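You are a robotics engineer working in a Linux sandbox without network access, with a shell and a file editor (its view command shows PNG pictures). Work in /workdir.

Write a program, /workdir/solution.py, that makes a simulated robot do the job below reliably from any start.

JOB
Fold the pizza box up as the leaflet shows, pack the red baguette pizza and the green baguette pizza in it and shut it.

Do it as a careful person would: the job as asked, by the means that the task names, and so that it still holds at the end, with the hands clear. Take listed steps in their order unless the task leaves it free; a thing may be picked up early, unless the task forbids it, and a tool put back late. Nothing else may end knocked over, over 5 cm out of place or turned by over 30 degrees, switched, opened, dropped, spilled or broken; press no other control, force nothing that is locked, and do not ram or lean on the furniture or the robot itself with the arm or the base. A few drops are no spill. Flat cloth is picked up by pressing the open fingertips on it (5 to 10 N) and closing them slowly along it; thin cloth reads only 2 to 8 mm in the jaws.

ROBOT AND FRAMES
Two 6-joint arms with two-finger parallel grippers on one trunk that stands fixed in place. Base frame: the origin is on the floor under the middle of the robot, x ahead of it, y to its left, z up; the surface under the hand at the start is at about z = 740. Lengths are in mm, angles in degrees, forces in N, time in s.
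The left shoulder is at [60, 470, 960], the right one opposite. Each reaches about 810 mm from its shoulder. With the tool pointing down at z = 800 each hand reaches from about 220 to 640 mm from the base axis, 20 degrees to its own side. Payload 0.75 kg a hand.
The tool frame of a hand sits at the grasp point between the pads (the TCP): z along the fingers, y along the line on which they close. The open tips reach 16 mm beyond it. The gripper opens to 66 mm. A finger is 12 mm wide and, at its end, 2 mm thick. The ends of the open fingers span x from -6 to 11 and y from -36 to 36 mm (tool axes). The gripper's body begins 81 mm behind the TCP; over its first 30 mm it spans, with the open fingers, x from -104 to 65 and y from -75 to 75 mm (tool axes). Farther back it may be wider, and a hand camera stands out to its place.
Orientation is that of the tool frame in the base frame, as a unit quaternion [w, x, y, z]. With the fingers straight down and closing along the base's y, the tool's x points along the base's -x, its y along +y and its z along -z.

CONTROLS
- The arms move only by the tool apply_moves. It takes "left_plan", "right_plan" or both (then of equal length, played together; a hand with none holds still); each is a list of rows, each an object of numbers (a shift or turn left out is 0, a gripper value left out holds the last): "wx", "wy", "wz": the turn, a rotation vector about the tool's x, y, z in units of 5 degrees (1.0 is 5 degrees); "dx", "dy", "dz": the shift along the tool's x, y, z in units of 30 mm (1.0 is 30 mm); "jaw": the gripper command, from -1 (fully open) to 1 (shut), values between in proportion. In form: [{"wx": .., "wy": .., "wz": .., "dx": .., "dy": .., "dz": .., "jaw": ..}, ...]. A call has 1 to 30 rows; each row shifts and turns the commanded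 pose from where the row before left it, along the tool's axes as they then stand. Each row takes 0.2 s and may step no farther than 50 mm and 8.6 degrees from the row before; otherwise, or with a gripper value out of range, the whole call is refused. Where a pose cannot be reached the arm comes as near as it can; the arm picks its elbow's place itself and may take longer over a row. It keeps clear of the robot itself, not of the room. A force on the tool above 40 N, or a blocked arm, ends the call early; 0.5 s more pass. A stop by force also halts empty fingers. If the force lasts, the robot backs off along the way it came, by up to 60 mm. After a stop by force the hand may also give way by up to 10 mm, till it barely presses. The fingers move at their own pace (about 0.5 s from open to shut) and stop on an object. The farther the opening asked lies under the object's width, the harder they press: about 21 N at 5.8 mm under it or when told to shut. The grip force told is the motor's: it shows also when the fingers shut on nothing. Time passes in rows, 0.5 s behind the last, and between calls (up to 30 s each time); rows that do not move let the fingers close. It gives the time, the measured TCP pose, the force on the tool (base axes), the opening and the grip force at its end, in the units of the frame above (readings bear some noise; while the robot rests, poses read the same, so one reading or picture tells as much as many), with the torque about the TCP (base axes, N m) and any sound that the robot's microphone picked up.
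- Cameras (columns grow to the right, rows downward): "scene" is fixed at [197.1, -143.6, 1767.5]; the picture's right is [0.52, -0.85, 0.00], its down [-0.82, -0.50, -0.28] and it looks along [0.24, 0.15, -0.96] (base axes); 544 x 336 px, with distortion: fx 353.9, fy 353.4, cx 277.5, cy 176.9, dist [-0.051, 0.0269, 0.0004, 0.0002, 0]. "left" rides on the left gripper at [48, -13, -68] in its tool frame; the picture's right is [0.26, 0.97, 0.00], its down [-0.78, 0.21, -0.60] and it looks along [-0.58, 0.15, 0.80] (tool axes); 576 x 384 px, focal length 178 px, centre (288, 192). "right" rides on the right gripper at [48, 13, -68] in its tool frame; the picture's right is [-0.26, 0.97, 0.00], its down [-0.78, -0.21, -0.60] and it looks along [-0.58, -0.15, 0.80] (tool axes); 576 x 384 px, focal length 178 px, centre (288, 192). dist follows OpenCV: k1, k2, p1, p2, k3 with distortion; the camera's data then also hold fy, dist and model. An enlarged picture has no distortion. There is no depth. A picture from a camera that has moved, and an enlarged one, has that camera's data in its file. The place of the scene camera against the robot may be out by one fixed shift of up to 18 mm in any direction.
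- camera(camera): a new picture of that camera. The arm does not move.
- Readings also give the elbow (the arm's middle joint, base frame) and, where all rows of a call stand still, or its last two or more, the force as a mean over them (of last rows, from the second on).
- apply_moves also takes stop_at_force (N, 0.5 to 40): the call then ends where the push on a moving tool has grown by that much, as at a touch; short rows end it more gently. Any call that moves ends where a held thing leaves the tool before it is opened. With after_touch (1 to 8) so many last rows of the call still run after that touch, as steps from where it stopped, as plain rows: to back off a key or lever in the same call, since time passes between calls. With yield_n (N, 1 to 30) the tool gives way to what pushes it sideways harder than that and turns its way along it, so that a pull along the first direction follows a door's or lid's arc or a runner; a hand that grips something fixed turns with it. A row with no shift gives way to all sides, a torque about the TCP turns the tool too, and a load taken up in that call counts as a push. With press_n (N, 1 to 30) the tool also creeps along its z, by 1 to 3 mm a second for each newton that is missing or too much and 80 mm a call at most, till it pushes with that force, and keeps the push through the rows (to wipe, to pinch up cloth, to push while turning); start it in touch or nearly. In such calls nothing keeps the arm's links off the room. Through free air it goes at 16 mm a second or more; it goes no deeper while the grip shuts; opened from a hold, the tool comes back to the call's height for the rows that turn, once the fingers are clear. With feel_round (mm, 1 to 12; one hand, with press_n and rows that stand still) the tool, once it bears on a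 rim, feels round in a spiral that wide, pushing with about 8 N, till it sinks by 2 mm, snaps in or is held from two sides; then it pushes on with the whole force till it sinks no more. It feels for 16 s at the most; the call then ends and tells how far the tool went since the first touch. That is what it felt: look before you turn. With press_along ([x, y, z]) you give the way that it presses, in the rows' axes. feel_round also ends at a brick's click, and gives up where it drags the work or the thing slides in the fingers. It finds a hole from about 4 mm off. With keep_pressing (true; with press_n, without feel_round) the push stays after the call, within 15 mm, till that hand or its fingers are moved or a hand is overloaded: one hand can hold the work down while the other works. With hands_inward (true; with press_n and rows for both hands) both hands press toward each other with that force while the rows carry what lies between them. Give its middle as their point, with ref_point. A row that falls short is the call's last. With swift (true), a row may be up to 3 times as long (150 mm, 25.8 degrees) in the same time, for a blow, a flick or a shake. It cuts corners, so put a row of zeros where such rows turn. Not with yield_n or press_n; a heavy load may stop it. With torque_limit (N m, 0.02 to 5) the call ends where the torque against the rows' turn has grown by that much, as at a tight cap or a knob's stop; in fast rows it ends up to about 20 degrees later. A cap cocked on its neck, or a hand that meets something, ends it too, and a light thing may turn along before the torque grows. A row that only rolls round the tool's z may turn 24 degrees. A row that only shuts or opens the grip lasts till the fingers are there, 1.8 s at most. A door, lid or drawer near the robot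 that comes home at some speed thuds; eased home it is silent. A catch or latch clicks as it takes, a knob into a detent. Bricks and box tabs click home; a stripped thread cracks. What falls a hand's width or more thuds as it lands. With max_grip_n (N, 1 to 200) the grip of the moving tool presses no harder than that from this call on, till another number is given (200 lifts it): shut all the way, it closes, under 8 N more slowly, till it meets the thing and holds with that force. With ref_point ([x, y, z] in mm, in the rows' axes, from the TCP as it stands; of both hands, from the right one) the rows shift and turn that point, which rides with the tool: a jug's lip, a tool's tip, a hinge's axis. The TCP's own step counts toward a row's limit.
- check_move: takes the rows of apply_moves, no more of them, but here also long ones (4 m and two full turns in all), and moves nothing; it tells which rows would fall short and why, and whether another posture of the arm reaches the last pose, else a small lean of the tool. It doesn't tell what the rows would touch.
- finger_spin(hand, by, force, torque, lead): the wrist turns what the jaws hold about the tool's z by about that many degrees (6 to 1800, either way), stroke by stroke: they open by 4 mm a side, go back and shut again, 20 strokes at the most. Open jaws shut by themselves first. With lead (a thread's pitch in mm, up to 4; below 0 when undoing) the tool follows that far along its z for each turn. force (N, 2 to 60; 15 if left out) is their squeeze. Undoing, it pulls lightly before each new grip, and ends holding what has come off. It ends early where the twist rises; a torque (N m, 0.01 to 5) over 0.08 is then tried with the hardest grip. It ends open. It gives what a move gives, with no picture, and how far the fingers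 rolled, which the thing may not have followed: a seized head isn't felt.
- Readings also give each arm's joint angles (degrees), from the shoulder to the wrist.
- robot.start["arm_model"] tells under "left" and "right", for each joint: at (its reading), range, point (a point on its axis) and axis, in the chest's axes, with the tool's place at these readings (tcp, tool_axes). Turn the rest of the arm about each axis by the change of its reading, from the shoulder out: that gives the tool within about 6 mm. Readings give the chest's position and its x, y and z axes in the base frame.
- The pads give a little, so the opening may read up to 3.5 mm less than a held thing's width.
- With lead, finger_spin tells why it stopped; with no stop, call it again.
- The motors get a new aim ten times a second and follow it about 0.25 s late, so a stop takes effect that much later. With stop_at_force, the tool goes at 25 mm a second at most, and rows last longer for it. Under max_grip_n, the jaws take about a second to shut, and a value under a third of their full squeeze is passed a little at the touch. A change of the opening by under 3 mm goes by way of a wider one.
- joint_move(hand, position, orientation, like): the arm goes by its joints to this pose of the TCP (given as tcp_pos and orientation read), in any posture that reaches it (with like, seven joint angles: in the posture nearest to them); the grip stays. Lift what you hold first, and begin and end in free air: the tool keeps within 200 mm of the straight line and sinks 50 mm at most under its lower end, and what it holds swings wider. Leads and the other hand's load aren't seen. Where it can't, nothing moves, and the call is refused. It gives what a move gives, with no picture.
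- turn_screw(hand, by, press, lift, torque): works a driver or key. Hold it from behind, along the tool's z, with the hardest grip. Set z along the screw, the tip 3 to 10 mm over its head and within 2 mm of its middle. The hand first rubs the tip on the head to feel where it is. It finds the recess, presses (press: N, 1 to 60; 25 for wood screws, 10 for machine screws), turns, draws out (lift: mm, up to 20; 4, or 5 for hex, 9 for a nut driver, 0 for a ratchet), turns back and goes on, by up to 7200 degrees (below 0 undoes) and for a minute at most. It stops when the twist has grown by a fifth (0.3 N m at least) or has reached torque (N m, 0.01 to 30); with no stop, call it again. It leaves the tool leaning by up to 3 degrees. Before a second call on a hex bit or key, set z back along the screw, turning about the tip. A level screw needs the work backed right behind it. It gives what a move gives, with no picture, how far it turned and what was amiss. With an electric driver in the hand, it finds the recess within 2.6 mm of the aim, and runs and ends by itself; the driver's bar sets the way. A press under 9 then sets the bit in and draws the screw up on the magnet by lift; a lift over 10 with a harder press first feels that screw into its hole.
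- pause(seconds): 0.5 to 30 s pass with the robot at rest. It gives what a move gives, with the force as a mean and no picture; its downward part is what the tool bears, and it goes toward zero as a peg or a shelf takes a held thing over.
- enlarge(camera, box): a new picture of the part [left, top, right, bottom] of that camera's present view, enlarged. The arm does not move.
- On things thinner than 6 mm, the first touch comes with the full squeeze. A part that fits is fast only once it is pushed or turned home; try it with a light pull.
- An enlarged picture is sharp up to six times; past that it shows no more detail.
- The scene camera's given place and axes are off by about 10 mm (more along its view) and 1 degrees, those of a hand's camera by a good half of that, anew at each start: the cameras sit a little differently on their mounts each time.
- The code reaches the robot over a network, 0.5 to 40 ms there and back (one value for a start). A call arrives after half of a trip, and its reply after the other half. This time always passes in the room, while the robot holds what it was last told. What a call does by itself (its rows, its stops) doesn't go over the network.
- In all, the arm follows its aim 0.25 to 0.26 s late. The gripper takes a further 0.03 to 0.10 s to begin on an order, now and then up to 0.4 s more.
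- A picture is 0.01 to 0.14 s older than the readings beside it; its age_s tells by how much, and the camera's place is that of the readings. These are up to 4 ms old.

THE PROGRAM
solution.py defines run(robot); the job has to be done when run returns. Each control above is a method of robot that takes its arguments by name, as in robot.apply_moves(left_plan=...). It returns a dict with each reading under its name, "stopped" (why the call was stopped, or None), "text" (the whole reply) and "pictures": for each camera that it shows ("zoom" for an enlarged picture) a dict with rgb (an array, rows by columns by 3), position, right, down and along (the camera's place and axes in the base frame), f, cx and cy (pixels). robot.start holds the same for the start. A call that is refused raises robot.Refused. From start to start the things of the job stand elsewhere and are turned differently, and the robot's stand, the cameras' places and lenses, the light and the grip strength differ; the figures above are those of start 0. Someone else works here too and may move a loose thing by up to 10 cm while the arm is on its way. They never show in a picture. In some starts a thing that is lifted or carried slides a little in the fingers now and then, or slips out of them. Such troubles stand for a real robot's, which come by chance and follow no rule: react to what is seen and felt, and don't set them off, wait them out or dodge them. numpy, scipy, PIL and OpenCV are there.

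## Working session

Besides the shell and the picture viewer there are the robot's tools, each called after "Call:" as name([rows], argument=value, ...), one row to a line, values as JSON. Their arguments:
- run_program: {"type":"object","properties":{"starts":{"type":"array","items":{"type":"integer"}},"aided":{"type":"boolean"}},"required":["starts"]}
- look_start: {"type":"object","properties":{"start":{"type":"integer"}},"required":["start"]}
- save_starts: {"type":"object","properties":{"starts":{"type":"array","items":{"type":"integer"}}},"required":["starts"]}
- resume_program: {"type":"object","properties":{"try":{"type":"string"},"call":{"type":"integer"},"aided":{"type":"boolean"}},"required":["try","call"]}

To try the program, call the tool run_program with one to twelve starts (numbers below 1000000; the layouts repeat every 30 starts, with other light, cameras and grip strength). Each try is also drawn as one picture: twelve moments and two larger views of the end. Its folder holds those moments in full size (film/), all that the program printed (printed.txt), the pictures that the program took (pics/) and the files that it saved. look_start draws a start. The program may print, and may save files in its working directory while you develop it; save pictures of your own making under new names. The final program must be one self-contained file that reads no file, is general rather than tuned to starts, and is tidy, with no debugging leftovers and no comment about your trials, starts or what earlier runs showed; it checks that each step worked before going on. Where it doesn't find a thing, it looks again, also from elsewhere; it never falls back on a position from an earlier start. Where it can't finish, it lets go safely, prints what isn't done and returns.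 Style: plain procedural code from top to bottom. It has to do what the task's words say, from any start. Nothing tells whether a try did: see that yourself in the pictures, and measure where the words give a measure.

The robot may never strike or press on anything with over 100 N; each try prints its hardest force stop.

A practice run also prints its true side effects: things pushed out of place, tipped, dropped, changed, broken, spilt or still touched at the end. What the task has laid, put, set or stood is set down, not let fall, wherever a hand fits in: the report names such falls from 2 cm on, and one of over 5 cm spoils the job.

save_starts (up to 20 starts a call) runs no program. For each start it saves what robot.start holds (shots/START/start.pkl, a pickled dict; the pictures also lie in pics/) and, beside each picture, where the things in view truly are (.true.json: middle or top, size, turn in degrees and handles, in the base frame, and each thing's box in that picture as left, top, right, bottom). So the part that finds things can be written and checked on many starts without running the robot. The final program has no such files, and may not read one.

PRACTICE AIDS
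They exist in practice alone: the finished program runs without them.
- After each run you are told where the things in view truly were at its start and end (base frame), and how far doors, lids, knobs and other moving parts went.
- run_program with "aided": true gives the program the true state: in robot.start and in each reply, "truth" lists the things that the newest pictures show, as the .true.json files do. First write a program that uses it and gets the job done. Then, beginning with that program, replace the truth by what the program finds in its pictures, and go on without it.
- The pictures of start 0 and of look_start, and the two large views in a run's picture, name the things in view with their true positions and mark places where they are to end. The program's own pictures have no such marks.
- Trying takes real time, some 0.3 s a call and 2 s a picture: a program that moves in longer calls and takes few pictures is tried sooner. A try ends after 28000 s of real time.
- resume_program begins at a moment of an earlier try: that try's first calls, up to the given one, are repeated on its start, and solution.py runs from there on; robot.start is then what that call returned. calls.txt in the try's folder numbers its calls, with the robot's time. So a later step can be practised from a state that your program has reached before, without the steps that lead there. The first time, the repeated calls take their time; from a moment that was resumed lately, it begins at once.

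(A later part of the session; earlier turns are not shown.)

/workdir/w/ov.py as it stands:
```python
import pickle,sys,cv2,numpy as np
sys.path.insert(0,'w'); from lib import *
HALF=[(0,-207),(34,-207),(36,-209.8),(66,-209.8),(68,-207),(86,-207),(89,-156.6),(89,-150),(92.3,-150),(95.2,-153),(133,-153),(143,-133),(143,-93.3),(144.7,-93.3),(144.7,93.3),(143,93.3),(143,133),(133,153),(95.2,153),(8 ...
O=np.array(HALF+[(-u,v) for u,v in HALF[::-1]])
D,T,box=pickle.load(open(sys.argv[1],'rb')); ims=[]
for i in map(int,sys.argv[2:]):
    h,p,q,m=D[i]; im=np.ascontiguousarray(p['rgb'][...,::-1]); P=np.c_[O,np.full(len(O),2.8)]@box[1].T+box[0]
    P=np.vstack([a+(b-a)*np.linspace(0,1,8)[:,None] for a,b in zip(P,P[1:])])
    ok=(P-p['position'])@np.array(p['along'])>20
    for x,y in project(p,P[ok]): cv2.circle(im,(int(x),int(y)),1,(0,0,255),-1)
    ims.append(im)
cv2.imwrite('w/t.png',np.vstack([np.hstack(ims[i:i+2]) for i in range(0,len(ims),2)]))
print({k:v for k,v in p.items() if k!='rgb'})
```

```bash
cd /workdir; cat w/dev.py; cat w/mk2.sh; cat w/ck.py; cat w/e0.py; tail -60 runs/091_start55/log.txt | cut -c1-250; ls runs/091_start55/pics | tail -40
```

```text
# ================================================================ DEV ONLY
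import pickle, os, base64, zlib, traceback
np.set_printoptions(precision=1,suppress=True,linewidth=200)
TRUE={'near side':'left side','far side':'right side','near front ear':'left front ear','far front ear':'right front ear','near back ear':'left back ear','far back ear':'right back ear','front wall':'front wall','wall top':'wall top','inner wall':'inner wall','back wall':'back wall','lid':'lid','near wing':'left lid wing','far wing':'right lid wing','flap':'lid flap'}
SHORT=dict(zip(TRUE,'ns fs nfe ffe nbe fbe F T I B lid nw fw flap'.split()))
D={'calls':0,'watch':0}
import time
class Counted:
    def __init__(s,r): s.r=r; s.start=dict(r.start); s.Refused=r.Refused
    def __getattr__(s,n):
        f=getattr(s.r,n)
        def g(**k):
            t=time.time(); D['calls']+=1; r=f(**k); D['time']=r.get('time_s',D.get('time'))
            e=D.setdefault('timing',{}).setdefault(n,[0,0]); e[0]+=1; e[1]+=time.time()-t; return r
        return g
def seen(reply):
    if 'truth' in reply:
        t=reply['truth']; t=t['things'] if isinstance(t,dict) else t
        D.setdefault('T',{}).update({x['name']:x for x in t}); D['fresh']={x['name'] for x in t}
_note=note
def note(r):
    _note(r); seen(r)
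    D.setdefault('log',[]).append(({h:(ARM[h]['q'],ARM[h]['push'],ARM[h]['tip'],ARM[h]['sent']) for h in ARM if 'push' in ARM[h]},{k:v for k,v in r.items() if k not in ('pictures','truth')},S.get('box')))
    for l in r['text'].split('\n'):
        if not l.startswith(('left_','right_','time_s','chest')) and l.strip() and any(w in l for w in ('short','sound','click','hear','thud')): say('TEXT',l[:120])
    if r['stopped']: say('STOP',D['calls'],r['stopped'][:90].replace('stopped in ','').replace('the force on the tool passed its limit','40 N').split(';')[0])
def fb(h): return (force(h)@S['box'][1]).round(0).astype(int).tolist()
def tb(h): return in_box(tip_now(h))
def zoom(at=None,size=240):
    sc=D.get('sc') or S['robot'].camera(camera='scene')['pictures']['scene']; D['sc']={k:v for k,v in sc.items() if k!='rgb'}
    eye=(vec(*sc['position']),np.array([sc['right'],sc['down'],sc['along']]).T); at=box_point(0,60,20) if at is None else at
    c,d=project(sc,eye,at[None]); c=c[0]; w=size*sc['f']/d[0]*1.6
    r=S['robot'].enlarge(camera='scene',box=[int(x) for x in (max(0,c[0]-w),max(0,c[1]-w*.62),min(544,c[0]+w),min(336,c[1]+w*.62))]); seen(r); return r
def truth_text(changed=False):
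    if 'T' not in D: return ''
    T=D['T']; b=T.get('pizza box',{}); o=[]; last=D.setdefault('shown',{})
    for n,t in TRUE.items():
        k='pizza box '+t
        if k in T and (abs(T[k]['now']-last.get(n,0))>1.5 if changed else abs(T[k]['now'])>1.5): o.append(f"{SHORT[n]}={T[k]['now']:.0f}{'' if k in D['fresh'] else '?'}"); last[n]=T[k]['now']
    return ('' if changed else f"{[int(x) for x in b.get('centre',[])]} {b.get('yaw')} ")+(f"t{b.get('tilt')} " if b.get('tilt') else '')+' '.join(o)
def ints(x): return ','.join(str(int(round(v))) for v in x)
def watch(h,tag=''):
    if D.get('op') in ZOOM: zoom(tip_now(h),170)
    seen(S['reply'])
    e=in_box(wanted(h)[0])-in_box(true_pose(h)[0])
    log(' ',h[0],tag if isinstance(tag,str) else round(tag),ints(tb(h)),'e',ints(e),'f',ints(fb(h)),'o',ints((S['reply'][h+'_opening'],S['reply'][h+'_finger_force'])),truth_text(True))
def true_box():
    T=D['T']; b=T['pizza box']; a=[];w=[]
    for n in ('front wall','back wall','near side','far side'):
        k='pizza box '+TRUE[n]
        if k in D['fresh'] and k in T:
            x=T[k]['axis']; d=PANELS[n][2]; a.append(np.degrees(np.arctan2(x[1],x[0])-np.arctan2(-d[0],d[1])))
            p=np.array(T[k]['pivot'][:2])-b['centre'][:2]; a.append(np.degrees(np.arctan2(p[1],p[0])-np.arctan2(d[1],d[0])))
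    y=b['yaw']+np.mean([0]+[(x-b['yaw']+180)%360-180 for x in a])
    return vec(b['centre'][0],b['centre'][1],y)
ZOOM=(); STOP_AT=None
def log(*a):
    with open('log.txt','a') as f: _print(*a,file=f)
_print=print
QUIET=True
def print(*a,**k):
    log(*a)
    if not QUIET or str(a[0]).startswith(('EXC','END','DONE','halt')): _print(*a,**k)
def say(*a): print('  ',*a)
def report():
    last=D.setdefault('last',{}); o=' '.join(f'{SHORT[n]}={a:.0f}' for n,a in S['fold'].items() if abs(a-last.get(n,0))>3.5)
    last.update({n:a for n,a in S['fold'].items() if abs(a-last.get(n,0))>3.5}); e=''
    if 'T' in D and 'pizza box' in D['T']:
        d=box_numbers()-true_box(); D.setdefault('delta',d*(1,1,0)); d=d-D['delta']
        bad=[f"{SHORT[n]}:{D['T']['pizza box '+t]['now']:.0f}/{S['fold'][n]:.0f}" for n,t in TRUE.items() if 'pizza box '+t in D['fresh'] and abs(D['T']['pizza box '+t]['now']-S['fold'][n])>4.5]
        if np.abs(d).max()>2.2: bad.append(f'pose {d}')
        if bad: e=' !'+' '.join(bad)
        log('TRUE',truth_text())
    return f"{ints(box_numbers())} q{S.get('share',0)*100:.0f} {o}{e}"
_attempt=attempt
def attempt(plan,step,*d):
    checkpoint(); c=D['calls']; D['op']=step.__name__; tag=[step.__name__.split('_')[-1]]+[SHORT.get(x,x) if isinstance(x,str) else '' for x in d[:1]]
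    log('BEGIN',c,*tag)
    def planned(*d):
        e=plan(*d); h=e[1][0] if isinstance(e[1][0],str) else e[1][1][0]; tag.append(f'{h[0]}{e[0]:.0f}'); return e
    try: ok=_attempt(planned,step,*d)
    finally:
        if 'check' in S: log('check',S.pop('check'))
        print(f'c{c}',*tag,report(),flush=True)
        if step is pack: say('z',S.get('z'),'m%.2f'%S.get('match',0),[numbers_of(p) for p in S['packed'].values()])
    D['ops']=D.get('ops',0)+1
    if STOP_AT and STOP_AT(): raise SystemExit
    return ok
def checkpoint():
    st={'pictures':{k:dict(v,rgb=v['rgb'].shape) for k,v in S['robot'].start['pictures'].items()}}
    s={k:v for k,v in S.items() if k!='robot'}; s['reply']={k:v for k,v in S['reply'].items() if k not in ('pictures','truth')}
    st=(s,ARM,{k:v for k,v in D.items() if k!='log'},st)
    open(f"ck_{D['calls']}.txt",'w').write(base64.b64encode(zlib.compress(pickle.dumps(st))).decode())
def restore(robot):
    s,a,d,st=pickle.loads(zlib.decompress(base64.b64decode(CK))); S.update(tried=[],fixed=(),press={},doubted=np.zeros(3)); S.update(s,robot=robot); ARM.update({h:{'firmness':2.6,'sure':True,**a[h]} for h in a}); D.update(d); D['ops']=0
    for v in st['pictures'].values(): v['rgb']=np.zeros(v['rgb'],np.uint8)
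    robot.start=st
_all_packed=all_packed
def all_packed():
    r=_all_packed(); log('PIZZAS',{n:ints(numbers_of(p)) for n,p in S['packed'].items()},{n:ints(numbers_of(p)) for n,p in S['pizzas'].items()},
        [(n[:3],ints(t['centre']),ints(in_box(vec(*t['centre']))),round(t['yaw'])) for n,t in D.get('T',{}).items() if 'baguette' in n and 'centre' in t]); return r
def first(): pass
def run(robot):
    robot=Counted(robot); t0=time.time()
    try:
        if CK: restore(robot); first()
        else: begin(robot); seen(robot.start); D['stage']=0
        for D['stage'] in range(D['stage'],len(STAGES)):
            STAGES[D['stage']][1]()
            if D['stage']==0: c=S['calibration']; print('cal',c[0],'%.2f %.2f'%c[1:3],ints(c[3]),'edge',S['edge'],list(S['pizzas']),'%.0fs'%(time.time()-t0))
        print('DONE')
    except SystemExit: checkpoint(); print('halt',D['calls'])
    except Exception as e:
        print('EXC',repr(e),[(f.name,f.lineno) for f in traceback.extract_tb(e.__traceback__)][1:])
        try: zoom(); print(truth_text())
        except Exception: pass
    finally:
        pickle.dump(D.get('log'),open('log.pkl','wb')); log(D.get('timing'))
        print('END %.0fs'%(time.time()-t0),'cpu %.0f'%time.process_time(),'sim',D.get('time'),'calls',D['calls'])
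#!/bin/bash
# mk2.sh [runs/X/ck_N.txt] files...
cd /workdir
CK=""; if [[ $1 == *ck_* ]]; then CK=$(cat $1); shift; fi
(cat w/core.py w/model.py w/sight.py w/steps.py; cat w/job.py 2>/dev/null; cat w/dev.py; echo "CK='$CK'"; cat "$@") > solution.py; python3 -m py_compile solution.py
# exec(open('/workdir/w/ck.py').read()); load('086_start0',782): offline state of a checkpoint
import os,time
os.makedirs('/tmp/ckd',exist_ok=True); os.chdir('/tmp/ckd')
exec(''.join(open(f'/workdir/w/{f}.py').read() for f in 'core model sight steps job dev'.split())); QUIET=False
class Dummy:
    class Refused(Exception): pass
def load(run,n):
    global CK
    CK=open(f'/workdir/runs/{run}/ck_{n}.txt').read(); S.clear(); ARM.clear(); restore(Dummy())
STOP_AT=lambda: D['ops']>70
BEGIN 861 pack red
   TEXT left hand out of reach, approached as far as the arm can: row 3 (row 3: the arm would meet the robot's body; short by 15
the arm stopped: it fell short
TRUE [417, 59, 741] -11.0 ns=90? fs=89? nfe=90? ffe=90? nbe=90 fbe=93? F=90? T=90? I=90? B=39 lid=8 nw=88 fw=91 flap=61
c861 pack red l-2 422,52,-12 q93 
   z None m0.54 []
PIZZAS {} {'red': '294,498,114', 'green': '505,-339,45'} [('red', '549,-278,761', '193,-296,21', 53), ('gre', '506,-330,761', '161,-356,21', 48)]
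BEGIN 878 pack red
   TEXT left hand out of reach, approached as far as the arm can: row 3 (row 3: the arm would meet the robot's body; short by 15
the arm stopped: it fell short
TRUE [417, 59, 741] -11.0 ns=90? fs=89? nfe=90? ffe=90? nbe=90 fbe=93? F=90? T=90? I=90? B=39 lid=8 nw=88 fw=91 flap=61
c878 pack red l-2 422,52,-12 q93 
   z None m0.54 []
PIZZAS {} {'red': '294,498,114', 'green': '505,-339,45'} [('red', '549,-278,761', '193,-296,21', 53), ('gre', '506,-330,761', '161,-356,21', 48)]
BEGIN 895 pack red
   TEXT left hand out of reach, approached as far as the arm can: row 3 (row 3: the arm would meet the robot's body; short by 17
the arm stopped: it fell short
TRUE [417, 59, 741] -11.0 ns=90? fs=89? nfe=90? ffe=90? nbe=90 fbe=93? F=90? T=90? I=90? B=39 lid=8 nw=88 fw=91 flap=61
c895 pack red l-2 422,52,-12 q94 
   z None m0.54 []
PIZZAS {} {'red': '294,498,114', 'green': '505,-339,45'} [('red', '549,-278,761', '193,-296,21', 53), ('gre', '506,-330,761', '161,-356,21', 48)]
BEGIN 912 pack red
   TEXT left hand out of reach, approached as far as the arm can: row 3 (row 3: the arm would meet the robot's body; short by 5.
the arm stopped: it fell short
TRUE [417, 59, 741] -11.0 ns=90? fs=89? nfe=90? ffe=90? nbe=90 fbe=93? F=90? T=90? I=90? B=39 lid=8 nw=88 fw=91 flap=61
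c912 pack red l-2 422,52,-12 q93 
   z None m0.55 []
PIZZAS {} {'red': '294,498,114', 'green': '505,-339,45'} [('red', '549,-278,761', '193,-296,21', 53), ('gre', '506,-330,761', '161,-356,21', 48)]
BEGIN 929 pack red
   TEXT left hand out of reach, approached as far as the arm can: row 3 (row 3: the arm would meet the robot's body; short by 15
the arm stopped: it fell short
TRUE [417, 59, 741] -11.0 ns=90? fs=89? nfe=90? ffe=90? nbe=90 fbe=93? F=90? T=90? I=90? B=39 lid=8 nw=88 fw=91 flap=61
c929 pack red l-2 422,52,-12 q93 
   z None m0.54 []
PIZZAS {} {'red': '294,498,114', 'green': '502,-336,45'} [('red', '549,-278,761', '193,-296,21', 53), ('gre', '506,-330,761', '161,-356,21', 48)]
BEGIN 946 pack red
   TEXT left hand out of reach, approached as far as the arm can: row 3 (row 3: the arm would meet the robot's body; short by 15
the arm stopped: it fell short
TRUE [417, 59, 741] -11.0 ns=90? fs=89? nfe=90? ffe=90? nbe=90 fbe=93? F=90? T=90? I=90? B=39 lid=8 nw=88 fw=91 flap=61
c946 pack red l-2 422,52,-12 q93 
   z None m0.53 []
PIZZAS {} {'red': '294,498,114', 'green': '505,-339,45'} [('red', '549,-278,761', '193,-296,21', 53), ('gre', '506,-330,761', '161,-356,21', 48)]
BEGIN 963 pack red
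   TEXT left hand out of reach, approached as far as the arm can: row 3 (row 3: the arm would meet the robot's body; short by 5.
the arm stopped: it fell short
TRUE [417, 59, 741] -11.0 ns=90? fs=89? nfe=90? ffe=90? nbe=90 fbe=93? F=90? T=90? I=90? B=39 lid=8 nw=88 fw=91 flap=61
c963 pack red l-2 422,52,-12 q93 
   z None m0.54 []
PIZZAS {} {'red': '294,498,114', 'green': '505,-339,45'} [('red', '549,-278,761', '193,-296,21', 53), ('gre', '506,-330,761', '161,-356,21', 48)]
BEGIN 980 pack red
   TEXT left hand out of reach, approached as far as the arm can: row 3 (row 3: the arm would meet the robot's body; short by 16
the arm stopped: it fell short
TRUE [417, 59, 741] -11.0 ns=90? fs=89? nfe=90? ffe=90? nbe=90 fbe=93? F=90? T=90? I=90? B=39 lid=8 nw=88 fw=91 flap=61
c980 pack red l-2 422,52,-12 q93 
   z None m0.55 []
PIZZAS {} {'red': '294,498,114', 'green': '505,-339,45'} [('red', '549,-278,761', '193,-296,21', 53), ('gre', '506,-330,761', '161,-356,21', 48)]
EXC Trouble('the pizzas do not lie in the box') [('pack_pizzas', 2080), ('until', 604)]
[417, 59, 741] -11.0 ns=90? fs=89? nfe=90? ffe=90? nbe=90 fbe=93? F=90? T=90? I=90? B=39 lid=8 nw=88 fw=91 flap=61
{'joint_move': [68, 63.85684514045715], 'apply_moves': [732, 1550.497848033905], 'camera': [72, 95.54910492897034], 'enlarge': [100, 99.43157124519348], 'pause': [26, 159.96948742866516]}
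END 2708s cpu 521 sim 2064.2 calls 998
947_zoom.json
947_zoom.png
948_scene.json
948_scene.png
950_right.json
950_right.png
952_scene.json
952_scene.png
962_zoom.json
962_zoom.png
963_scene.json
963_scene.png
964_zoom.json
964_zoom.png
965_scene.json
965_scene.png
967_right.json
967_right.png
969_scene.json
969_scene.png
979_zoom.json
979_zoom.png
980_scene.json
980_scene.png
981_zoom.json
981_zoom.png
982_scene.json
982_scene.png
984_right.json
984_right.png
986_scene.json
986_scene.png
996_zoom.json
996_zoom.png
997_scene.json
997_scene.png
998_zoom.json
998_zoom.png
999_scene.json
999_scene.png
```

```bash
cd /workdir; sed -n '640,791p' w/steps.py; grep -n "PIZZAS\|BEGIN.*pack" runs/091_start55/log.txt | head -5 | cut -c1-220;  grep -n "PIZZAS\|BEGIN.*pack\|   z \|moved" runs/091_start54/log.txt | cut -c1-250
```

```text
    watch(h, 'held')
    follow(3, **{h: steps[-3:]})
    S['fold'].update(lid_at(40, 8))
    stop_holding(other(h))


SHUT_PATH = [(91, 25, 130, 35, 3), (91, 35, 112, 35, 3), (91, 45, 100, 35, 4), (90, 55, 93, 35, 4), (90, 65, 88, 35, 4),
             (90, 65, 88, 35, 4), (90, 66, 88, 35, 4), (90, 67, 88, 35, 5), (90, 71, 87, 35, 6), (90, 75, 86, 35, 7),
             (90, 79, 85, 35, 8), (90, 82, 85, 35, 8), (90, 85, 85, 35, 8), (90, 90, 85, 35, 9)]
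TUCK_PATH = [  # the fingertips' place before and over the front wall, their slant and their push
    (34, 86, 28, 0), (10, 85, 28, 0), (-5, 80, 30, 2), (-18, 75, 34, 3), (-17, 68, 38, 3), (-16, 63, 40, 3),
    (-15, 61, 42, 3), (-14, 61, 42, 3), (20, 70, 42, 0), (30, 80, 42, 0)]


def plan_shutting():
    """Chooses how one hand lowers the lid, and how the other holds the front wall and then tucks the flap in."""
    lower, clamps, tucks = choose(lid_pushing_options(SHUT_PATH), LID), [], []
    for h, cost, (frame, lean, flip) in front_spots((0, -25, 25)):
        if h != lower[1][0]:
            pose = placed(frame, vec(-3.3, 0, 20), jaws_along_x(0, lean, flip))
            clamps.append((h, cost, [(moved(pose, UP * 55), 28), (pose, 28)], pose))
            steps = [(placed(frame, vec(x, 0, z), jaws_along_x(-slant, lean, flip), -flip * 2.2), 0, -frame[1][:, 0] * push)
                     for x, z, slant, push in TUCK_PATH]
            tucks.append((h, cost, [(moved(steps[0][0], box_dir(0, -20, 0)), 0)] + [step[:2] for step in steps], steps))
    clamp, tuck = choose(clamps, FRONT), choose(tucks, LID)
    return min(lower[0], clamp[0], tuck[0]), lower, clamp, tuck


def shut_lid(chosen):
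    (_, (h, _, _, steps), _, hover), (_, (g, _, _, clamp), _, over), (_, (_, _, _, tuck), _, ready) = chosen[1:]
    approach(g, over, 28)
    settle_on(g, clamp, UP * 45)
    move(g, clamp, opening=12, rows=2)
    move(g, clamp, opening=0, rows=4, push=-UP * 3)
    watch(g, 'clamps')
    join_in(h, hover, 0)
    move(h, steps[0][0])
    follow(2, **{h: steps[1:-13]})
    move(g, wanted(g), opening=24, push=np.zeros(3), rows=2)
    shift(g, UP * 45)
    shift(g, box_dir(0, -60, 0), opening=0)
    go(**{g: swing(g, ready)})
    settle_on(g, tuck[0][0], box_dir(0, -8, 0))
    follow(**{h: steps[-13:-9]})
    follow(**{h: steps[-9:] + steps[-1:], g: tuck[1:]})
    S['fold'].update(lid_at(90, 92, 87), **dict.fromkeys(WINGS, 88))
    dwell(15)
    watch(h, 'held')
    relax(h)
    shift(h, -wanted(h)[1][:, 2] * 50)
    watch(h, 'off')


# ---------------------------------------------------------------- the pizzas
# A pizza's frame lies in the middle of its underside, with x across it and y along it.

PLACES = [(vec(s * 31, 4, CARD), rot_z(0)) for s in (1, -1)] + [(vec(0, 4 + s * 31, CARD), rot_z(90)) for s in (1, -1)]


def fits_in(place):
    """Whether a pizza at this place in the box lies flat and leaves room for the wings, the flap and the other pizza."""
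    u, v, z = carried(place, [(x, y, 0) for x, y in product((-12, 12), (-70, 70))]).T
    apart = [cdist(carried(place, PIZZA), carried(packed, PIZZA)).min() for packed in S['packed'].values()]
    return np.abs(u).max() < 81 and v.min() > -77 and v.max() < 90 and z.max() < 9 and min(apart, default=99) > 24


def carrying_ways(name, place):
    options = []
    for h, lean, roll, flip, about in product(HANDS, (0, -12, 12, -24, 24, -36, 36), (0, -8, 8), (1, -1), (0, 180)):
        take, put = (placed(frame, vec(0, 7 * np.tan(np.radians(lean)), 3 + abs(roll) / 2), jaws_along_x(roll, lean, flip))
                     for frame in (S['pizzas'][name], ride(S['box'], (place[0], place[1] @ rot_z(about)))))
        plan = [(moved(take, UP * 80), 62), (take, 62), (moved(take, UP * 72), 43), (moved(put, UP * 82), 43), (put, 54)]
        options.append((h, abs(lean) / 10 + abs(roll), plan, None))
    return ranked(options, touched=['pizzas'])


def plan_pack(name):
    """Chooses a free place in the box that leaves one within reach for the other pizza."""
    found = []
    for k, place in enumerate(PLACES):
        for entry in islice(carrying_ways(name, place) if fits_in(place) else (), 1):
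            after = [next(carrying_ways(n, PLACES[k ^ 1]), [-2])[0] for n in S['pizzas'] if n != name]
            found.append((min([entry[0]] + after), *entry[1:]))
    if not found:
        raise Trouble(f'no hand can carry the {name} pizza into the box')
    return max(found, key=lambda entry: entry[0])


def inspect_pizza(h, name):
    """Looks at a pizza from two places over it, which also tells how high it lies."""
    here, pics = wanted(h), []
    for aside in (60, 0):
        move(h, moved(here, unit((shoulder(h) - here[0]) * (1, 1, 0)) * aside))
        pics.append(picture(h))
    spot = lambda pizza, reach: spot_pizza(pics[1], name, pizza[0], reach, 1, numbers_of(pizza)[2] + np.arange(-15, 16))
    first, pizza = spot(S['pizzas'][name], 30)
    if first < 0.2:
        raise Trouble(f'the {name} pizza is not where it should be')
    strip = lambda pic, z: sample(pic, pic['light'], carried(pizza, level_grid(UP * (TOPPING + z - pizza[0][2]), 60, 1)[48:73]))
    z = min(np.arange(TABLE - 4, TABLE + 45), key=lambda z: np.nanstd(strip(pics[0], z) - strip(pics[1], z)))
    S['z'] = z
    levels = [TABLE + CARD] if np.abs(in_box(pizza[0])).max() < 90 else [TABLE + BOARD, TABLE]
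    level = next((level for level in levels if abs(level - z) < 8), z)
    match, pizza = spot((vec(*pizza[0][:2], level), pizza[1]), 14)
    if match < 0.25:
        raise Trouble(f'the {name} pizza is not where it should be')
    S['match'] = match
    S['pizzas'][name] = pizza


def holds_pizza(h):
    return 34 < S['reply'][h + '_opening'] < 48


def set_down(h, pose):
    move(h, moved(pose, UP * 12), rows=5, carrying=True)
    trim(h)
    for push in (2, 6):
        bear(h, (pose, None, -UP * push, 3))
        watch(h, 'set')
    move(h, pose, opening=54, push=np.zeros(3), rows=3, max_grip_n=200)
    ARM[h]['extra'] = np.zeros(3)
    shift(h, UP * 85, rows=4)


def pack(chosen, name):
    _, (h, _, plan, _), _, hover = chosen
    take, _, over, put = (pose for pose, _ in plan[1:])
    grip = ride(inverse(S['pizzas'][name]), take)
    join_in(h, hover, 66)
    inspect_pizza(h, name)
    take = ride(S['pizzas'][name], grip)
    settle_on(h, moved(take, UP * 22), UP * 10)
    move(h, take, opening=62, rows=3)
    watch(h, 'down')
    move(h, take, opening=0, rows=8, max_grip_n=12)
    watch(h, 'grip')
    if not holds_pizza(h):
        raise Trouble(f'the fingers missed the {name} pizza')
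    put = moved(put, put[1] @ ((true_pose(h)[0] - take[0]) @ take[1] * (1, 0, 1)))
    try:
        move(h, moved(take, UP * 10), moved(take, UP * 72), rows=3, carrying=True)
        move(h, over, rows=8, carrying=True)
        trim(h)
        check_unmoved()
    except Trouble:
        if holds_pizza(h):
            move(h, moved(take, UP * 72), rows=8, carrying=True)
            set_down(h, take)
        raise
    set_down(h, put)
    S['pizzas'][name] = ride(put, inverse(grip))
449:PIZZAS {} {'red': '294,498,114', 'green': '505,-339,45'} [('red', '549,-278,761', '192,-296,21', 53), ('gre', '506,-330,761', '161,-356,21', 48)]
450:BEGIN 827 pack red
456:PIZZAS {} {'red': '294,498,114', 'green': '505,-339,45'} [('red', '549,-278,761', '193,-296,21', 53), ('gre', '506,-330,761', '161,-356,21', 48)]
457:BEGIN 844 pack red
463:PIZZAS {} {'red': '294,498,114', 'green': '505,-339,45'} [('red', '549,-278,761', '193,-296,21', 53), ('gre', '506,-330,761', '161,-356,21', 48)]
440:PIZZAS {} {'green': '520,-211,108', 'red': '496,-147,113'} [('red', '493,-144,761', '62,-236,21', 113), ('gre', '516,-208,761', '85,-300,21', 108)]
441:BEGIN 789 pack red
449:   z 754.0 m0.54 []
450:PIZZAS {} {'green': '520,-211,108', 'red': '397,87,0'} [('red', '398,90,752', '-35,-2,12', 178), ('gre', '517,-207,761', '83,-299,21', 108)]
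451:BEGIN 815 pack red
456:the box has been moved
460:   z 744.0 m0.52 []
461:PIZZAS {} {'green': '520,-211,108', 'red': '397,84,0'} [('red', '396,91,752', '-40,0,12', 179), ('gre', '517,-207,761', '80,-298,21', 108)]
462:BEGIN 848 pack red
470:   z 745.0 m0.57 []
471:PIZZAS {} {'green': '520,-211,108', 'red': '463,90,0'} [('red', '464,95,752', '27,4,12', -180), ('gre', '517,-207,761', '80,-298,21', 108)]
472:BEGIN 874 pack red
477:the box has been moved
481:   z 744.0 m0.57 []
482:PIZZAS {} {'green': '520,-211,108', 'red': '469,83,0'} [('red', '465,93,752', '25,2,12', -180), ('gre', '517,-207,761', '77,-298,21', 108)]
483:BEGIN 903 pack red
491:   z 746.0 m0.51 []
492:PIZZAS {} {'green': '520,-211,108', 'red': '469,90,0'} [('red', '470,96,752', '27,5,12', -180), ('gre', '517,-207,761', '73,-298,21', 108)]
493:BEGIN 929 pack red
501:   z 744.0 m0.52 []
502:PIZZAS {} {'green': '520,-211,108', 'red': '469,93,0'} [('red', '470,97,752', '26,6,12', -179), ('gre', '517,-207,761', '73,-298,21', 108)]
503:BEGIN 955 pack red
511:   z 745.0 m0.52 []
512:PIZZAS {'red': '31,-5,0'} {'green': '520,-211,108'} [('red', '474,96,752', '27,6,12', -179), ('gre', '517,-207,761', '70,-297,21', 108)]
518:BEGIN 990 pack green
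526:   z 754.0 m0.59 [array([30.9, -5. , -0.1])]
527:PIZZAS {} {'green': '370,78,0', 'red': '430,87,0'} [('red', '432,91,752', '29,6,12', -178), ('gre', '368,80,752', '-36,-5,12', 178)]
528:BEGIN 1017 pack red
536:   z 745.0 m0.57 []
537:PIZZAS {'red': '29,-4,2'} {'green': '370,78,0'} [('red', '433,90,752', '26,5,12', -178), ('gre', '370,80,752', '-37,-5,12', 178)]
538:BEGIN 1043 pack green
546:   z 746.0 m0.64 [array([29.1, -3.8,  1.8])]
547:PIZZAS {'red': '29,-4,2'} {'green': '376,81,0'} [('red', '433,89,752', '26,4,12', -178), ('gre', '374,91,752', '-33,7,12', -179)]
```

View /workdir/runs/091_start55/pics/997_scene.png

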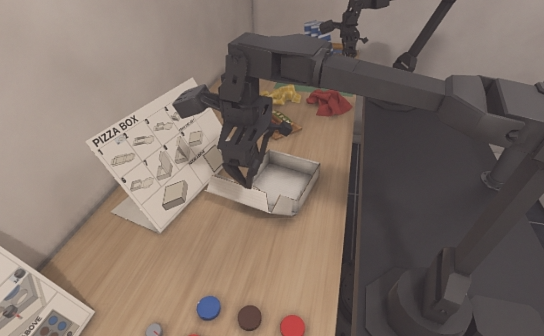

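View /workdir/runs/091_start55/pics/984_right.png

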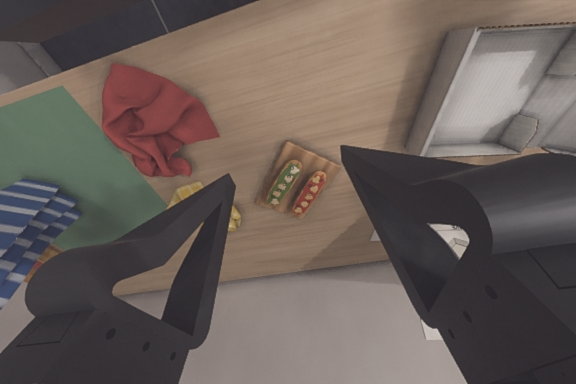

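View /workdir/runs/091_start55/pics/981_zoom.png

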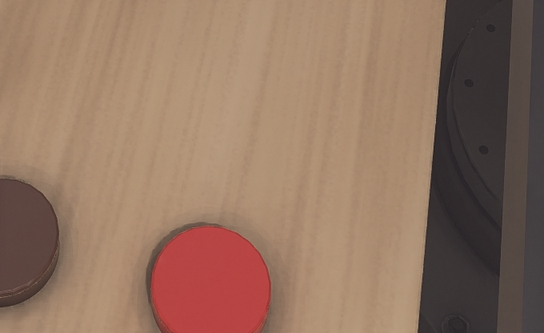

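```bash
cd /workdir; cat w/core.py; cat /tmp/ov.py
```

```text
import re
from contextlib import suppress
from itertools import groupby, islice, product, tee

import cv2
import numpy as np
from scipy.ndimage import median_filter
from scipy.optimize import least_squares
from scipy.spatial import cKDTree
from scipy.spatial.distance import cdist
from scipy.spatial.transform import Rotation

HANDS = ('left', 'right')
SIGN = {'left': -1.0, 'right': 1.0}
TABLE = 740.0
CARD = 2.8
S = {}      # the robot, its last reply and what is known of the things
ARM = {}    # for each hand: calibration, wanted joint angles, last command


class Trouble(Exception):
    """A step that cannot be finished."""


# ---------------------------------------------------------------- geometry

def vec(*x):
    return np.array(x, float)


UP = vec(0, 0, 1)


def unit(v):
    return np.asarray(v, float) / np.linalg.norm(v)


def sin(deg):
    return np.sin(np.radians(deg))


def cos(deg):
    return np.cos(np.radians(deg))


def rot_x(a):
    c, s = cos(a), sin(a)
    return np.array([[1, 0, 0], [0, c, -s], [0, s, c]])


def rot_y(a):
    c, s = cos(a), sin(a)
    return np.array([[c, 0, s], [0, 1, 0], [-s, 0, c]])


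def rot_z(a):
    c, s = cos(a), sin(a)
    return np.array([[c, -s, 0], [s, c, 0], [0, 0, 1]])


def turn(w):
    """The matrix of a rotation vector in degrees."""
    return cv2.Rodrigues(np.radians(np.asarray(w, float)))[0]


def turn_of(R):
    return np.degrees(Rotation.from_matrix(R).as_rotvec())


def axes(z, y):
    """Tool axes with the fingers along z, closing as nearly along y as they can."""
    z = unit(z)
    y = unit(y - z * np.dot(y, z))
    return np.c_[np.cross(y, z), y, z]


def between(a, b, t):
    return a[0] + (b[0] - a[0]) * t, a[1] @ turn(turn_of(a[1].T @ b[1]) * t)


def ride(a, b):
    """The pose b, given in the frame a."""
    return a[0] + a[1] @ b[0], a[1] @ b[1]


def inverse(a):
    return -a[1].T @ a[0], a[1].T


def nudged(a, x):
    return a[0] + x[:3], turn(x[3:6]) @ a[1]


# ---------------------------------------------------------------- arm model

LIMITS = np.array([[-175, 175], [-104, 70], [18, 178], [-175, 175], [-105, 126], [-175, 175]], float)
DEADBAND = vec(0.25, 0.56, 0.47, 0.15, 0.12, 0.38)     # degrees lost to friction
STIFFNESS = vec(79, 246, 240, 54, 86, 17)              # N m / rad
HAND_LENGTH = 199.7


def shoulder(h):
    return vec(60, -470 * SIGN[h], 960)


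def chain(root, q):
    """TCP, tool axes, elbow and wrist for six joint angles."""
    upper = rot_z(q[0]) @ rot_y(q[1])
    elbow = root + upper @ vec(60, 0, 300)
    fore = upper @ rot_y(q[2])
    wrist = elbow + fore[:, 2] * 300
    R = fore @ rot_z(q[3]) @ rot_y(q[4]) @ rot_z(q[5])
    return wrist + R[:, 2] * HAND_LENGTH, R, elbow, wrist


def solve_chain(root, pose, near):
    """Joint angles for a pose and the margin to the nearest limit (negative: out of reach)."""
    d = pose[0] - pose[1][:, 2] * HAND_LENGTH - root
    r, far, upper = np.hypot(d[0], d[1]), np.linalg.norm(d), np.hypot(60, 300)
    bend = np.arccos(np.clip((far ** 2 - upper ** 2 - 300 ** 2) / (600 * upper), -1, 1))
    crank = np.arctan2(60, 300)
    lift = np.arctan2(r, d[2]) - np.arctan2(300 * np.sin(bend), upper + 300 * np.cos(bend)) - crank
    arm = np.degrees([np.arctan2(d[1], d[0]), lift, bend + crank])
    M = (rot_z(arm[0]) @ rot_y(arm[1] + arm[2])).T @ pose[1]
    options = [np.r_[arm, np.degrees([np.arctan2(s * M[1, 2], s * M[0, 2]), s * np.arccos(np.clip(M[2, 2], -1, 1)),
                                      np.arctan2(s * M[2, 1], -s * M[2, 0])])] for s in (1, -1)]
    room = lambda q: np.minimum(q - LIMITS[:, 0], LIMITS[:, 1] - q)
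    q = min(options, key=lambda q: np.abs(q - near).sum() + 20 * np.maximum(8 - room(q)[3:], 0).sum())
    return np.clip(q, *LIMITS.T), min(np.delete(room(q), 2).min(), (upper + 299 - far) / 2)


def pose_of(h, q):
    return chain(ARM[h]['root'], q)[:2]


def joints_for(h, pose, near=None):
    return solve_chain(ARM[h]['root'], pose, ARM[h]['q'] if near is None else near)


def read_pose(h):
    w, x, y, z = S['reply'][h + '_orientation']
    return vec(*S['reply'][h + '_tcp_pos']), Rotation.from_quat([x, y, z, w]).as_matrix()


def read_joints(h):
    j, s = S['reply'][h + '_joint angles'], SIGN[h]
    return vec(s * j[0], j[1], j[3], s * j[4], j[5], s * j[6])


def motor_joints(h):
    """The motors' angles, refined by the pose reading where the wrist allows it."""
    coarse = read_joints(h)
    fine = solve_chain(shoulder(h), read_pose(h), coarse)[0]
    return fine if np.abs(fine - coarse).max() < 1 else coarse


def true_pose(h):
    return pose_of(h, motor_joints(h) + ARM[h]['offset'])


def tip_now(h):
    p, R = true_pose(h)
    return p + R @ ARM[h]['tip']


def force(h):
    return vec(*S['reply'][h + '_ft_force'])


def torque(h):
    return vec(*S['reply'][h + '_wrist_torque']) * 1000


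def give(h, q, push):
    """How far the joints give way (degrees) to the arm's weight and to a push of the tip."""
    root = ARM[h]['root']
    p, R, elbow, wrist = chain(root, q)
    fore = rot_z(q[0]) @ rot_y(q[1] + q[2])
    across = rot_z(q[0])[:, 1]
    spin = np.array([UP, across, across, fore[:, 2], fore @ rot_z(q[3])[:, 1], R[:, 2]])
    origin = np.array([root, root, elbow, wrist, wrist, wrist])
    moment = lambda point, f: (np.cross(point - origin, f) * spin).sum(1)
    sag = moment(wrist + R[:, 2] * 90, -UP) * vec(0, 0.95 / 400, 0.55 / 300, 0.65 / 90, 0.35 / 90, 0)
    return sag - np.degrees(moment(p + R @ ARM[h]['tip'], push) / 1000 / STIFFNESS)


# ---------------------------------------------------------------- motion
# A way is a list of (joint angles, opening in mm or None, push of the tip in N or None).

def command(h, q, push):
    """The pose to command so that the soft arm really gets to q and pushes as asked."""
    a = ARM[h]
    a['lead'] = np.clip(a['lead'] + 4 * (q - a['q']), -DEADBAND, DEADBAND)
    a['q'] = q
    if push is not None:
        a['push'] = np.asarray(push, float)
    return chain(shoulder(h), q - a['offset'] + a['lead'] + a['bias'] - give(h, q, a['push']))[:2]


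def rows_for(h, way):
    """The rows that play a way, and the hand's state after each."""
    rows, states = [], []
    for q, opening, push in way:
        a, b = ARM[h]['sent'], command(h, q, push)
        size = max(np.linalg.norm(b[0] - a[0]) / 48, np.linalg.norm(turn_of(a[1].T @ b[1])) / 8.3)
        b = ARM[h]['sent'] = between(a, b, 1 / size) if size > 1 else b
        shift, w = a[1].T @ (b[0] - a[0]) / 30, turn_of(a[1].T @ b[1]) / 5
        row = dict(zip(('dx', 'dy', 'dz', 'wx', 'wy', 'wz'), map(float, np.r_[shift, w])))
        if opening is not None:
            row['jaw'] = float(np.clip(1 - opening / 33, -1, 1))
        rows.append(row)
        states.append(dict(ARM[h]))
    return rows, states


def note(reply):
    S['reply'] = reply
    S['clicks'] += reply['text'].count('click')


def lose_track():
    """A stop puts the commanded poses back to about where the hands are."""
    for h in HANDS:
        ARM[h].update(sent=read_pose(h), sure=False)


def send(h, q, push=None):
    """Commands a posture outright, by a joint move, so that rows start from a known pose again."""
    pose, j, s = command(h, q, push), q - ARM[h]['offset'], SIGN[h]
    x, y, z, w = Rotation.from_matrix(pose[1]).as_quat().tolist()
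    with suppress(S['robot'].Refused):
        note(S['robot'].joint_move(hand=h, position=pose[0].tolist(), orientation=[w, x, y, z],
                                   like=vec(s * j[0], j[1], 0, j[2], s * j[3], j[4], s * j[5]).tolist()))
        ARM[h].update(sent=pose, sure=True)
        if S['reply']['stopped']:
            lose_track()


def anchor():
    """Starts afresh from where the hands are."""
    lose_track()
    for h in HANDS:
        ARM[h].update(q=motor_joints(h) + ARM[h]['offset'], lead=np.zeros(6), bias=np.zeros(6), extra=np.zeros(3))
        send(h, ARM[h]['q'], np.zeros(3))


def resume():
    """Brings the commands back to what was wanted before a stop. A hard push is built up anew in rows."""
    lose_track()
    pushes = {h: ARM[h]['push'] for h in HANDS if np.linalg.norm(ARM[h]['push']) > 12}
    for h in HANDS:
        send(h, ARM[h]['q'], np.zeros(3) if h in pushes else None)
    if pushes:
        go(**{h: [(ARM[h]['q'], None, push * part) for part in (0.35, 0.7, 1)] for h, push in pushes.items()})


def go(left=None, right=None, carrying=False, **options):
    """Plays the ways together. Card that slides out from between the fingers is no reason to stop."""
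    ways = {h: list(w) for h, w in (('left', left), ('right', right)) if w}
    count, done = max(map(len, ways.values())), 0
    for way in ways.values():
        way += [(way[-1][0], None, None)] * (count - len(way))
    while done < count:
        plans = {h: rows_for(h, way[done:done + 30]) for h, way in ways.items()}
        note(S['robot'].apply_moves(**{h + '_plan': plans[h][0] for h in ways}, **options))
        stop = S['reply']['stopped'] or ''
        if 'left the tool' in stop and not carrying:
            row = min(int(re.search(r'\d+|$', stop).group() or 30), 30, count - done)
            for h in ways:
                ARM[h].update(plans[h][1][row - 1])
            resume()
            done += row
        elif stop or 'short by' in S['reply']['text']:
            anchor()
            raise Trouble(f"the arm stopped: {stop or 'it fell short'}")
        else:
            done += 30


def sweep(h, way):
    """Plays a way through free air. Rows can lose the arm where its wrist is straight, so joint moves do that part."""
    bends = np.abs([ARM[h]['q'][4]] + [q[4] for q, _, _ in way])
    for straight, group in groupby(zip(np.minimum(bends[:-1], bends[1:]) < 7, way), key=lambda entry: entry[0]):
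        part = [step for _, step in group]
        if not straight:
            go(**{h: part})
        for q, _, _ in part[(len(part) - 1) % 4::4] if straight else ():
            send(h, q)
            if S['reply']['stopped']:
                anchor()
                raise Trouble(f'the {h} arm was stopped on its way')
    if not ARM[h]['sure']:
        send(h, ARM[h]['q'])


def swing(h, *stops, opening=None):
    """A way through the stops that is straight in joint space."""
    way = []
    for q0, q1 in zip((ARM[h]['q'],) + stops, stops):
        n = int(np.abs(q1 - q0).max() / 9) + 1
        while True:
            qs = np.linspace(q0, q1, n + 1)
            poses = [pose_of(h, q) for q in qs]
            if all(np.linalg.norm(a[0] - b[0]) < 32 and np.linalg.norm(turn_of(a[1].T @ b[1])) < 6
                   for a, b in zip(poses, poses[1:])):
                break
            n += 1 + n // 8
        way += [(q, opening, None) for q in qs[1:]]
    return way


def line(h, pose, opening=None, push=None, rows=1, after=None):
    """A straight way to the pose, over which the push changes evenly. It may go on from the end of another way."""
    q, _, old = after[-1] if after else (ARM[h]['q'], None, ARM[h]['push'])
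    new = old if push is None else np.asarray(push, float)
    start, way = pose_of(h, q), list(after or [])
    size = max(np.linalg.norm(pose[0] - start[0]) / 28, np.linalg.norm(turn_of(start[1].T @ pose[1])) / 5.5,
               np.linalg.norm(new - old) / 9)
    n = max(rows, int(np.ceil(size)))
    for k in range(1, n + 1):
        q, margin = joints_for(h, between(start, pose, k / n), q)
        if margin < -8:
            raise Trouble(f'the {h} hand cannot reach {np.round(pose[0])}')
        way.append((q, opening, old + (new - old) * k / n))
    return way


def wanted(h):
    return pose_of(h, ARM[h]['q'])


def move(h, *poses, opening=None, push=None, rows=1, **options):
    way = None
    for pose in poses:
        way = line(h, pose, opening, push, rows, way)
    go(**{h: way}, **options)


def shift(h, by, **how):
    p, R = wanted(h)
    move(h, (p + by, R), **how)


def at_tip(h, point, R):
    return point - R @ ARM[h]['tip'], R


def trim(h):
    """Learns what is left of the tracking error, in free air."""
    a = ARM[h]
    a['bias'] = np.clip(a['bias'] + a['q'] - a['offset'] - motor_joints(h), -1.5, 1.5)


def begin(robot):
    S.update(robot=robot, reply=robot.start, box=box_pose((420, 100, 0)), fold=dict.fromkeys(PANELS, 0.0),
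             things=np.zeros((0, 4)), clutter=np.zeros((0, 2)), pizzas={}, packed={}, set={}, tried=[], fixed=(), clicks=0,
             press={}, doubted=np.zeros(3))
    for h in HANDS:
        ARM[h] = dict(root=shoulder(h), offset=np.zeros(6), tip=vec(1, 0, 16))
    anchor()


# ---------------------------------------------------------------- the blank
# Box frame: u across the blank, v along it toward the lid, z up from the table.

HALF_OUTLINE = [
    (0, -207), (34, -207), (34, -209.8), (68, -209.8), (68, -207), (86, -207), (89, -156.6), (89, -150),
    (92.3, -150), (92.3, -96), (95.2, -96), (95.2, -153), (133, -153), (143, -133), (143, -93.3), (144.7, -93.3),
    (144.7, 93.3), (143, 93.3), (143, 133), (133, 153), (95.2, 153), (95.2, 96), (92, 96), (92, 149.7),
    (87.2, 149.7), (87.2, 156), (98, 159), (106, 165), (114, 174), (123, 188), (132.8, 206), (132.8, 309.5),
    (87.2, 327), (87.2, 333), (83, 333.5), (71, 378.5), (0, 378.5)]


def box_point(u, v, z):
    return S['box'][0] + S['box'][1] @ vec(u, v, z)


def box_dir(u, v, z):
    return S['box'][1] @ vec(u, v, z)


def in_box(point):
    return (point - S['box'][0]) @ S['box'][1]


def box_pose(x):
    return vec(x[0], x[1], TABLE), rot_z(x[2])


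def numbers_of(pose):
    return vec(*pose[0][:2], np.degrees(np.arctan2(pose[1][1, 0], pose[1][0, 0])))


def box_numbers():
    return numbers_of(S['box'])
exec(open('/workdir/w/ck.py').read())
import json,glob,sys
from PIL import Image
def rawpic(p):
    j=json.load(open(p+'.json')); j['rgb']=np.array(Image.open(p+'.png').convert('RGB')); 
    if 'f' not in j: print(j.keys())
    return j
def overlay(pic,box,fold,out,sc=2):
    im=cv2.resize(pic['rgb'],None,fx=sc,fy=sc,interpolation=cv2.INTER_CUBIC)
    panel,_,uv,ac=borders(pic,box,fold); b=support(pic,box,fold,1.5)[1]
    for (u,v),w in zip(uv,b): cv2.circle(im,(int((u+.5)*sc),int((v+.5)*sc)),1,(0,255,0) if w>.4 else (255,0,0),-1)
    Image.fromarray(im).save(out); print({list(PANELS)[k]:(int((panel==k).sum()),round(b[panel==k].mean(),2)) for k in set(panel)})
```

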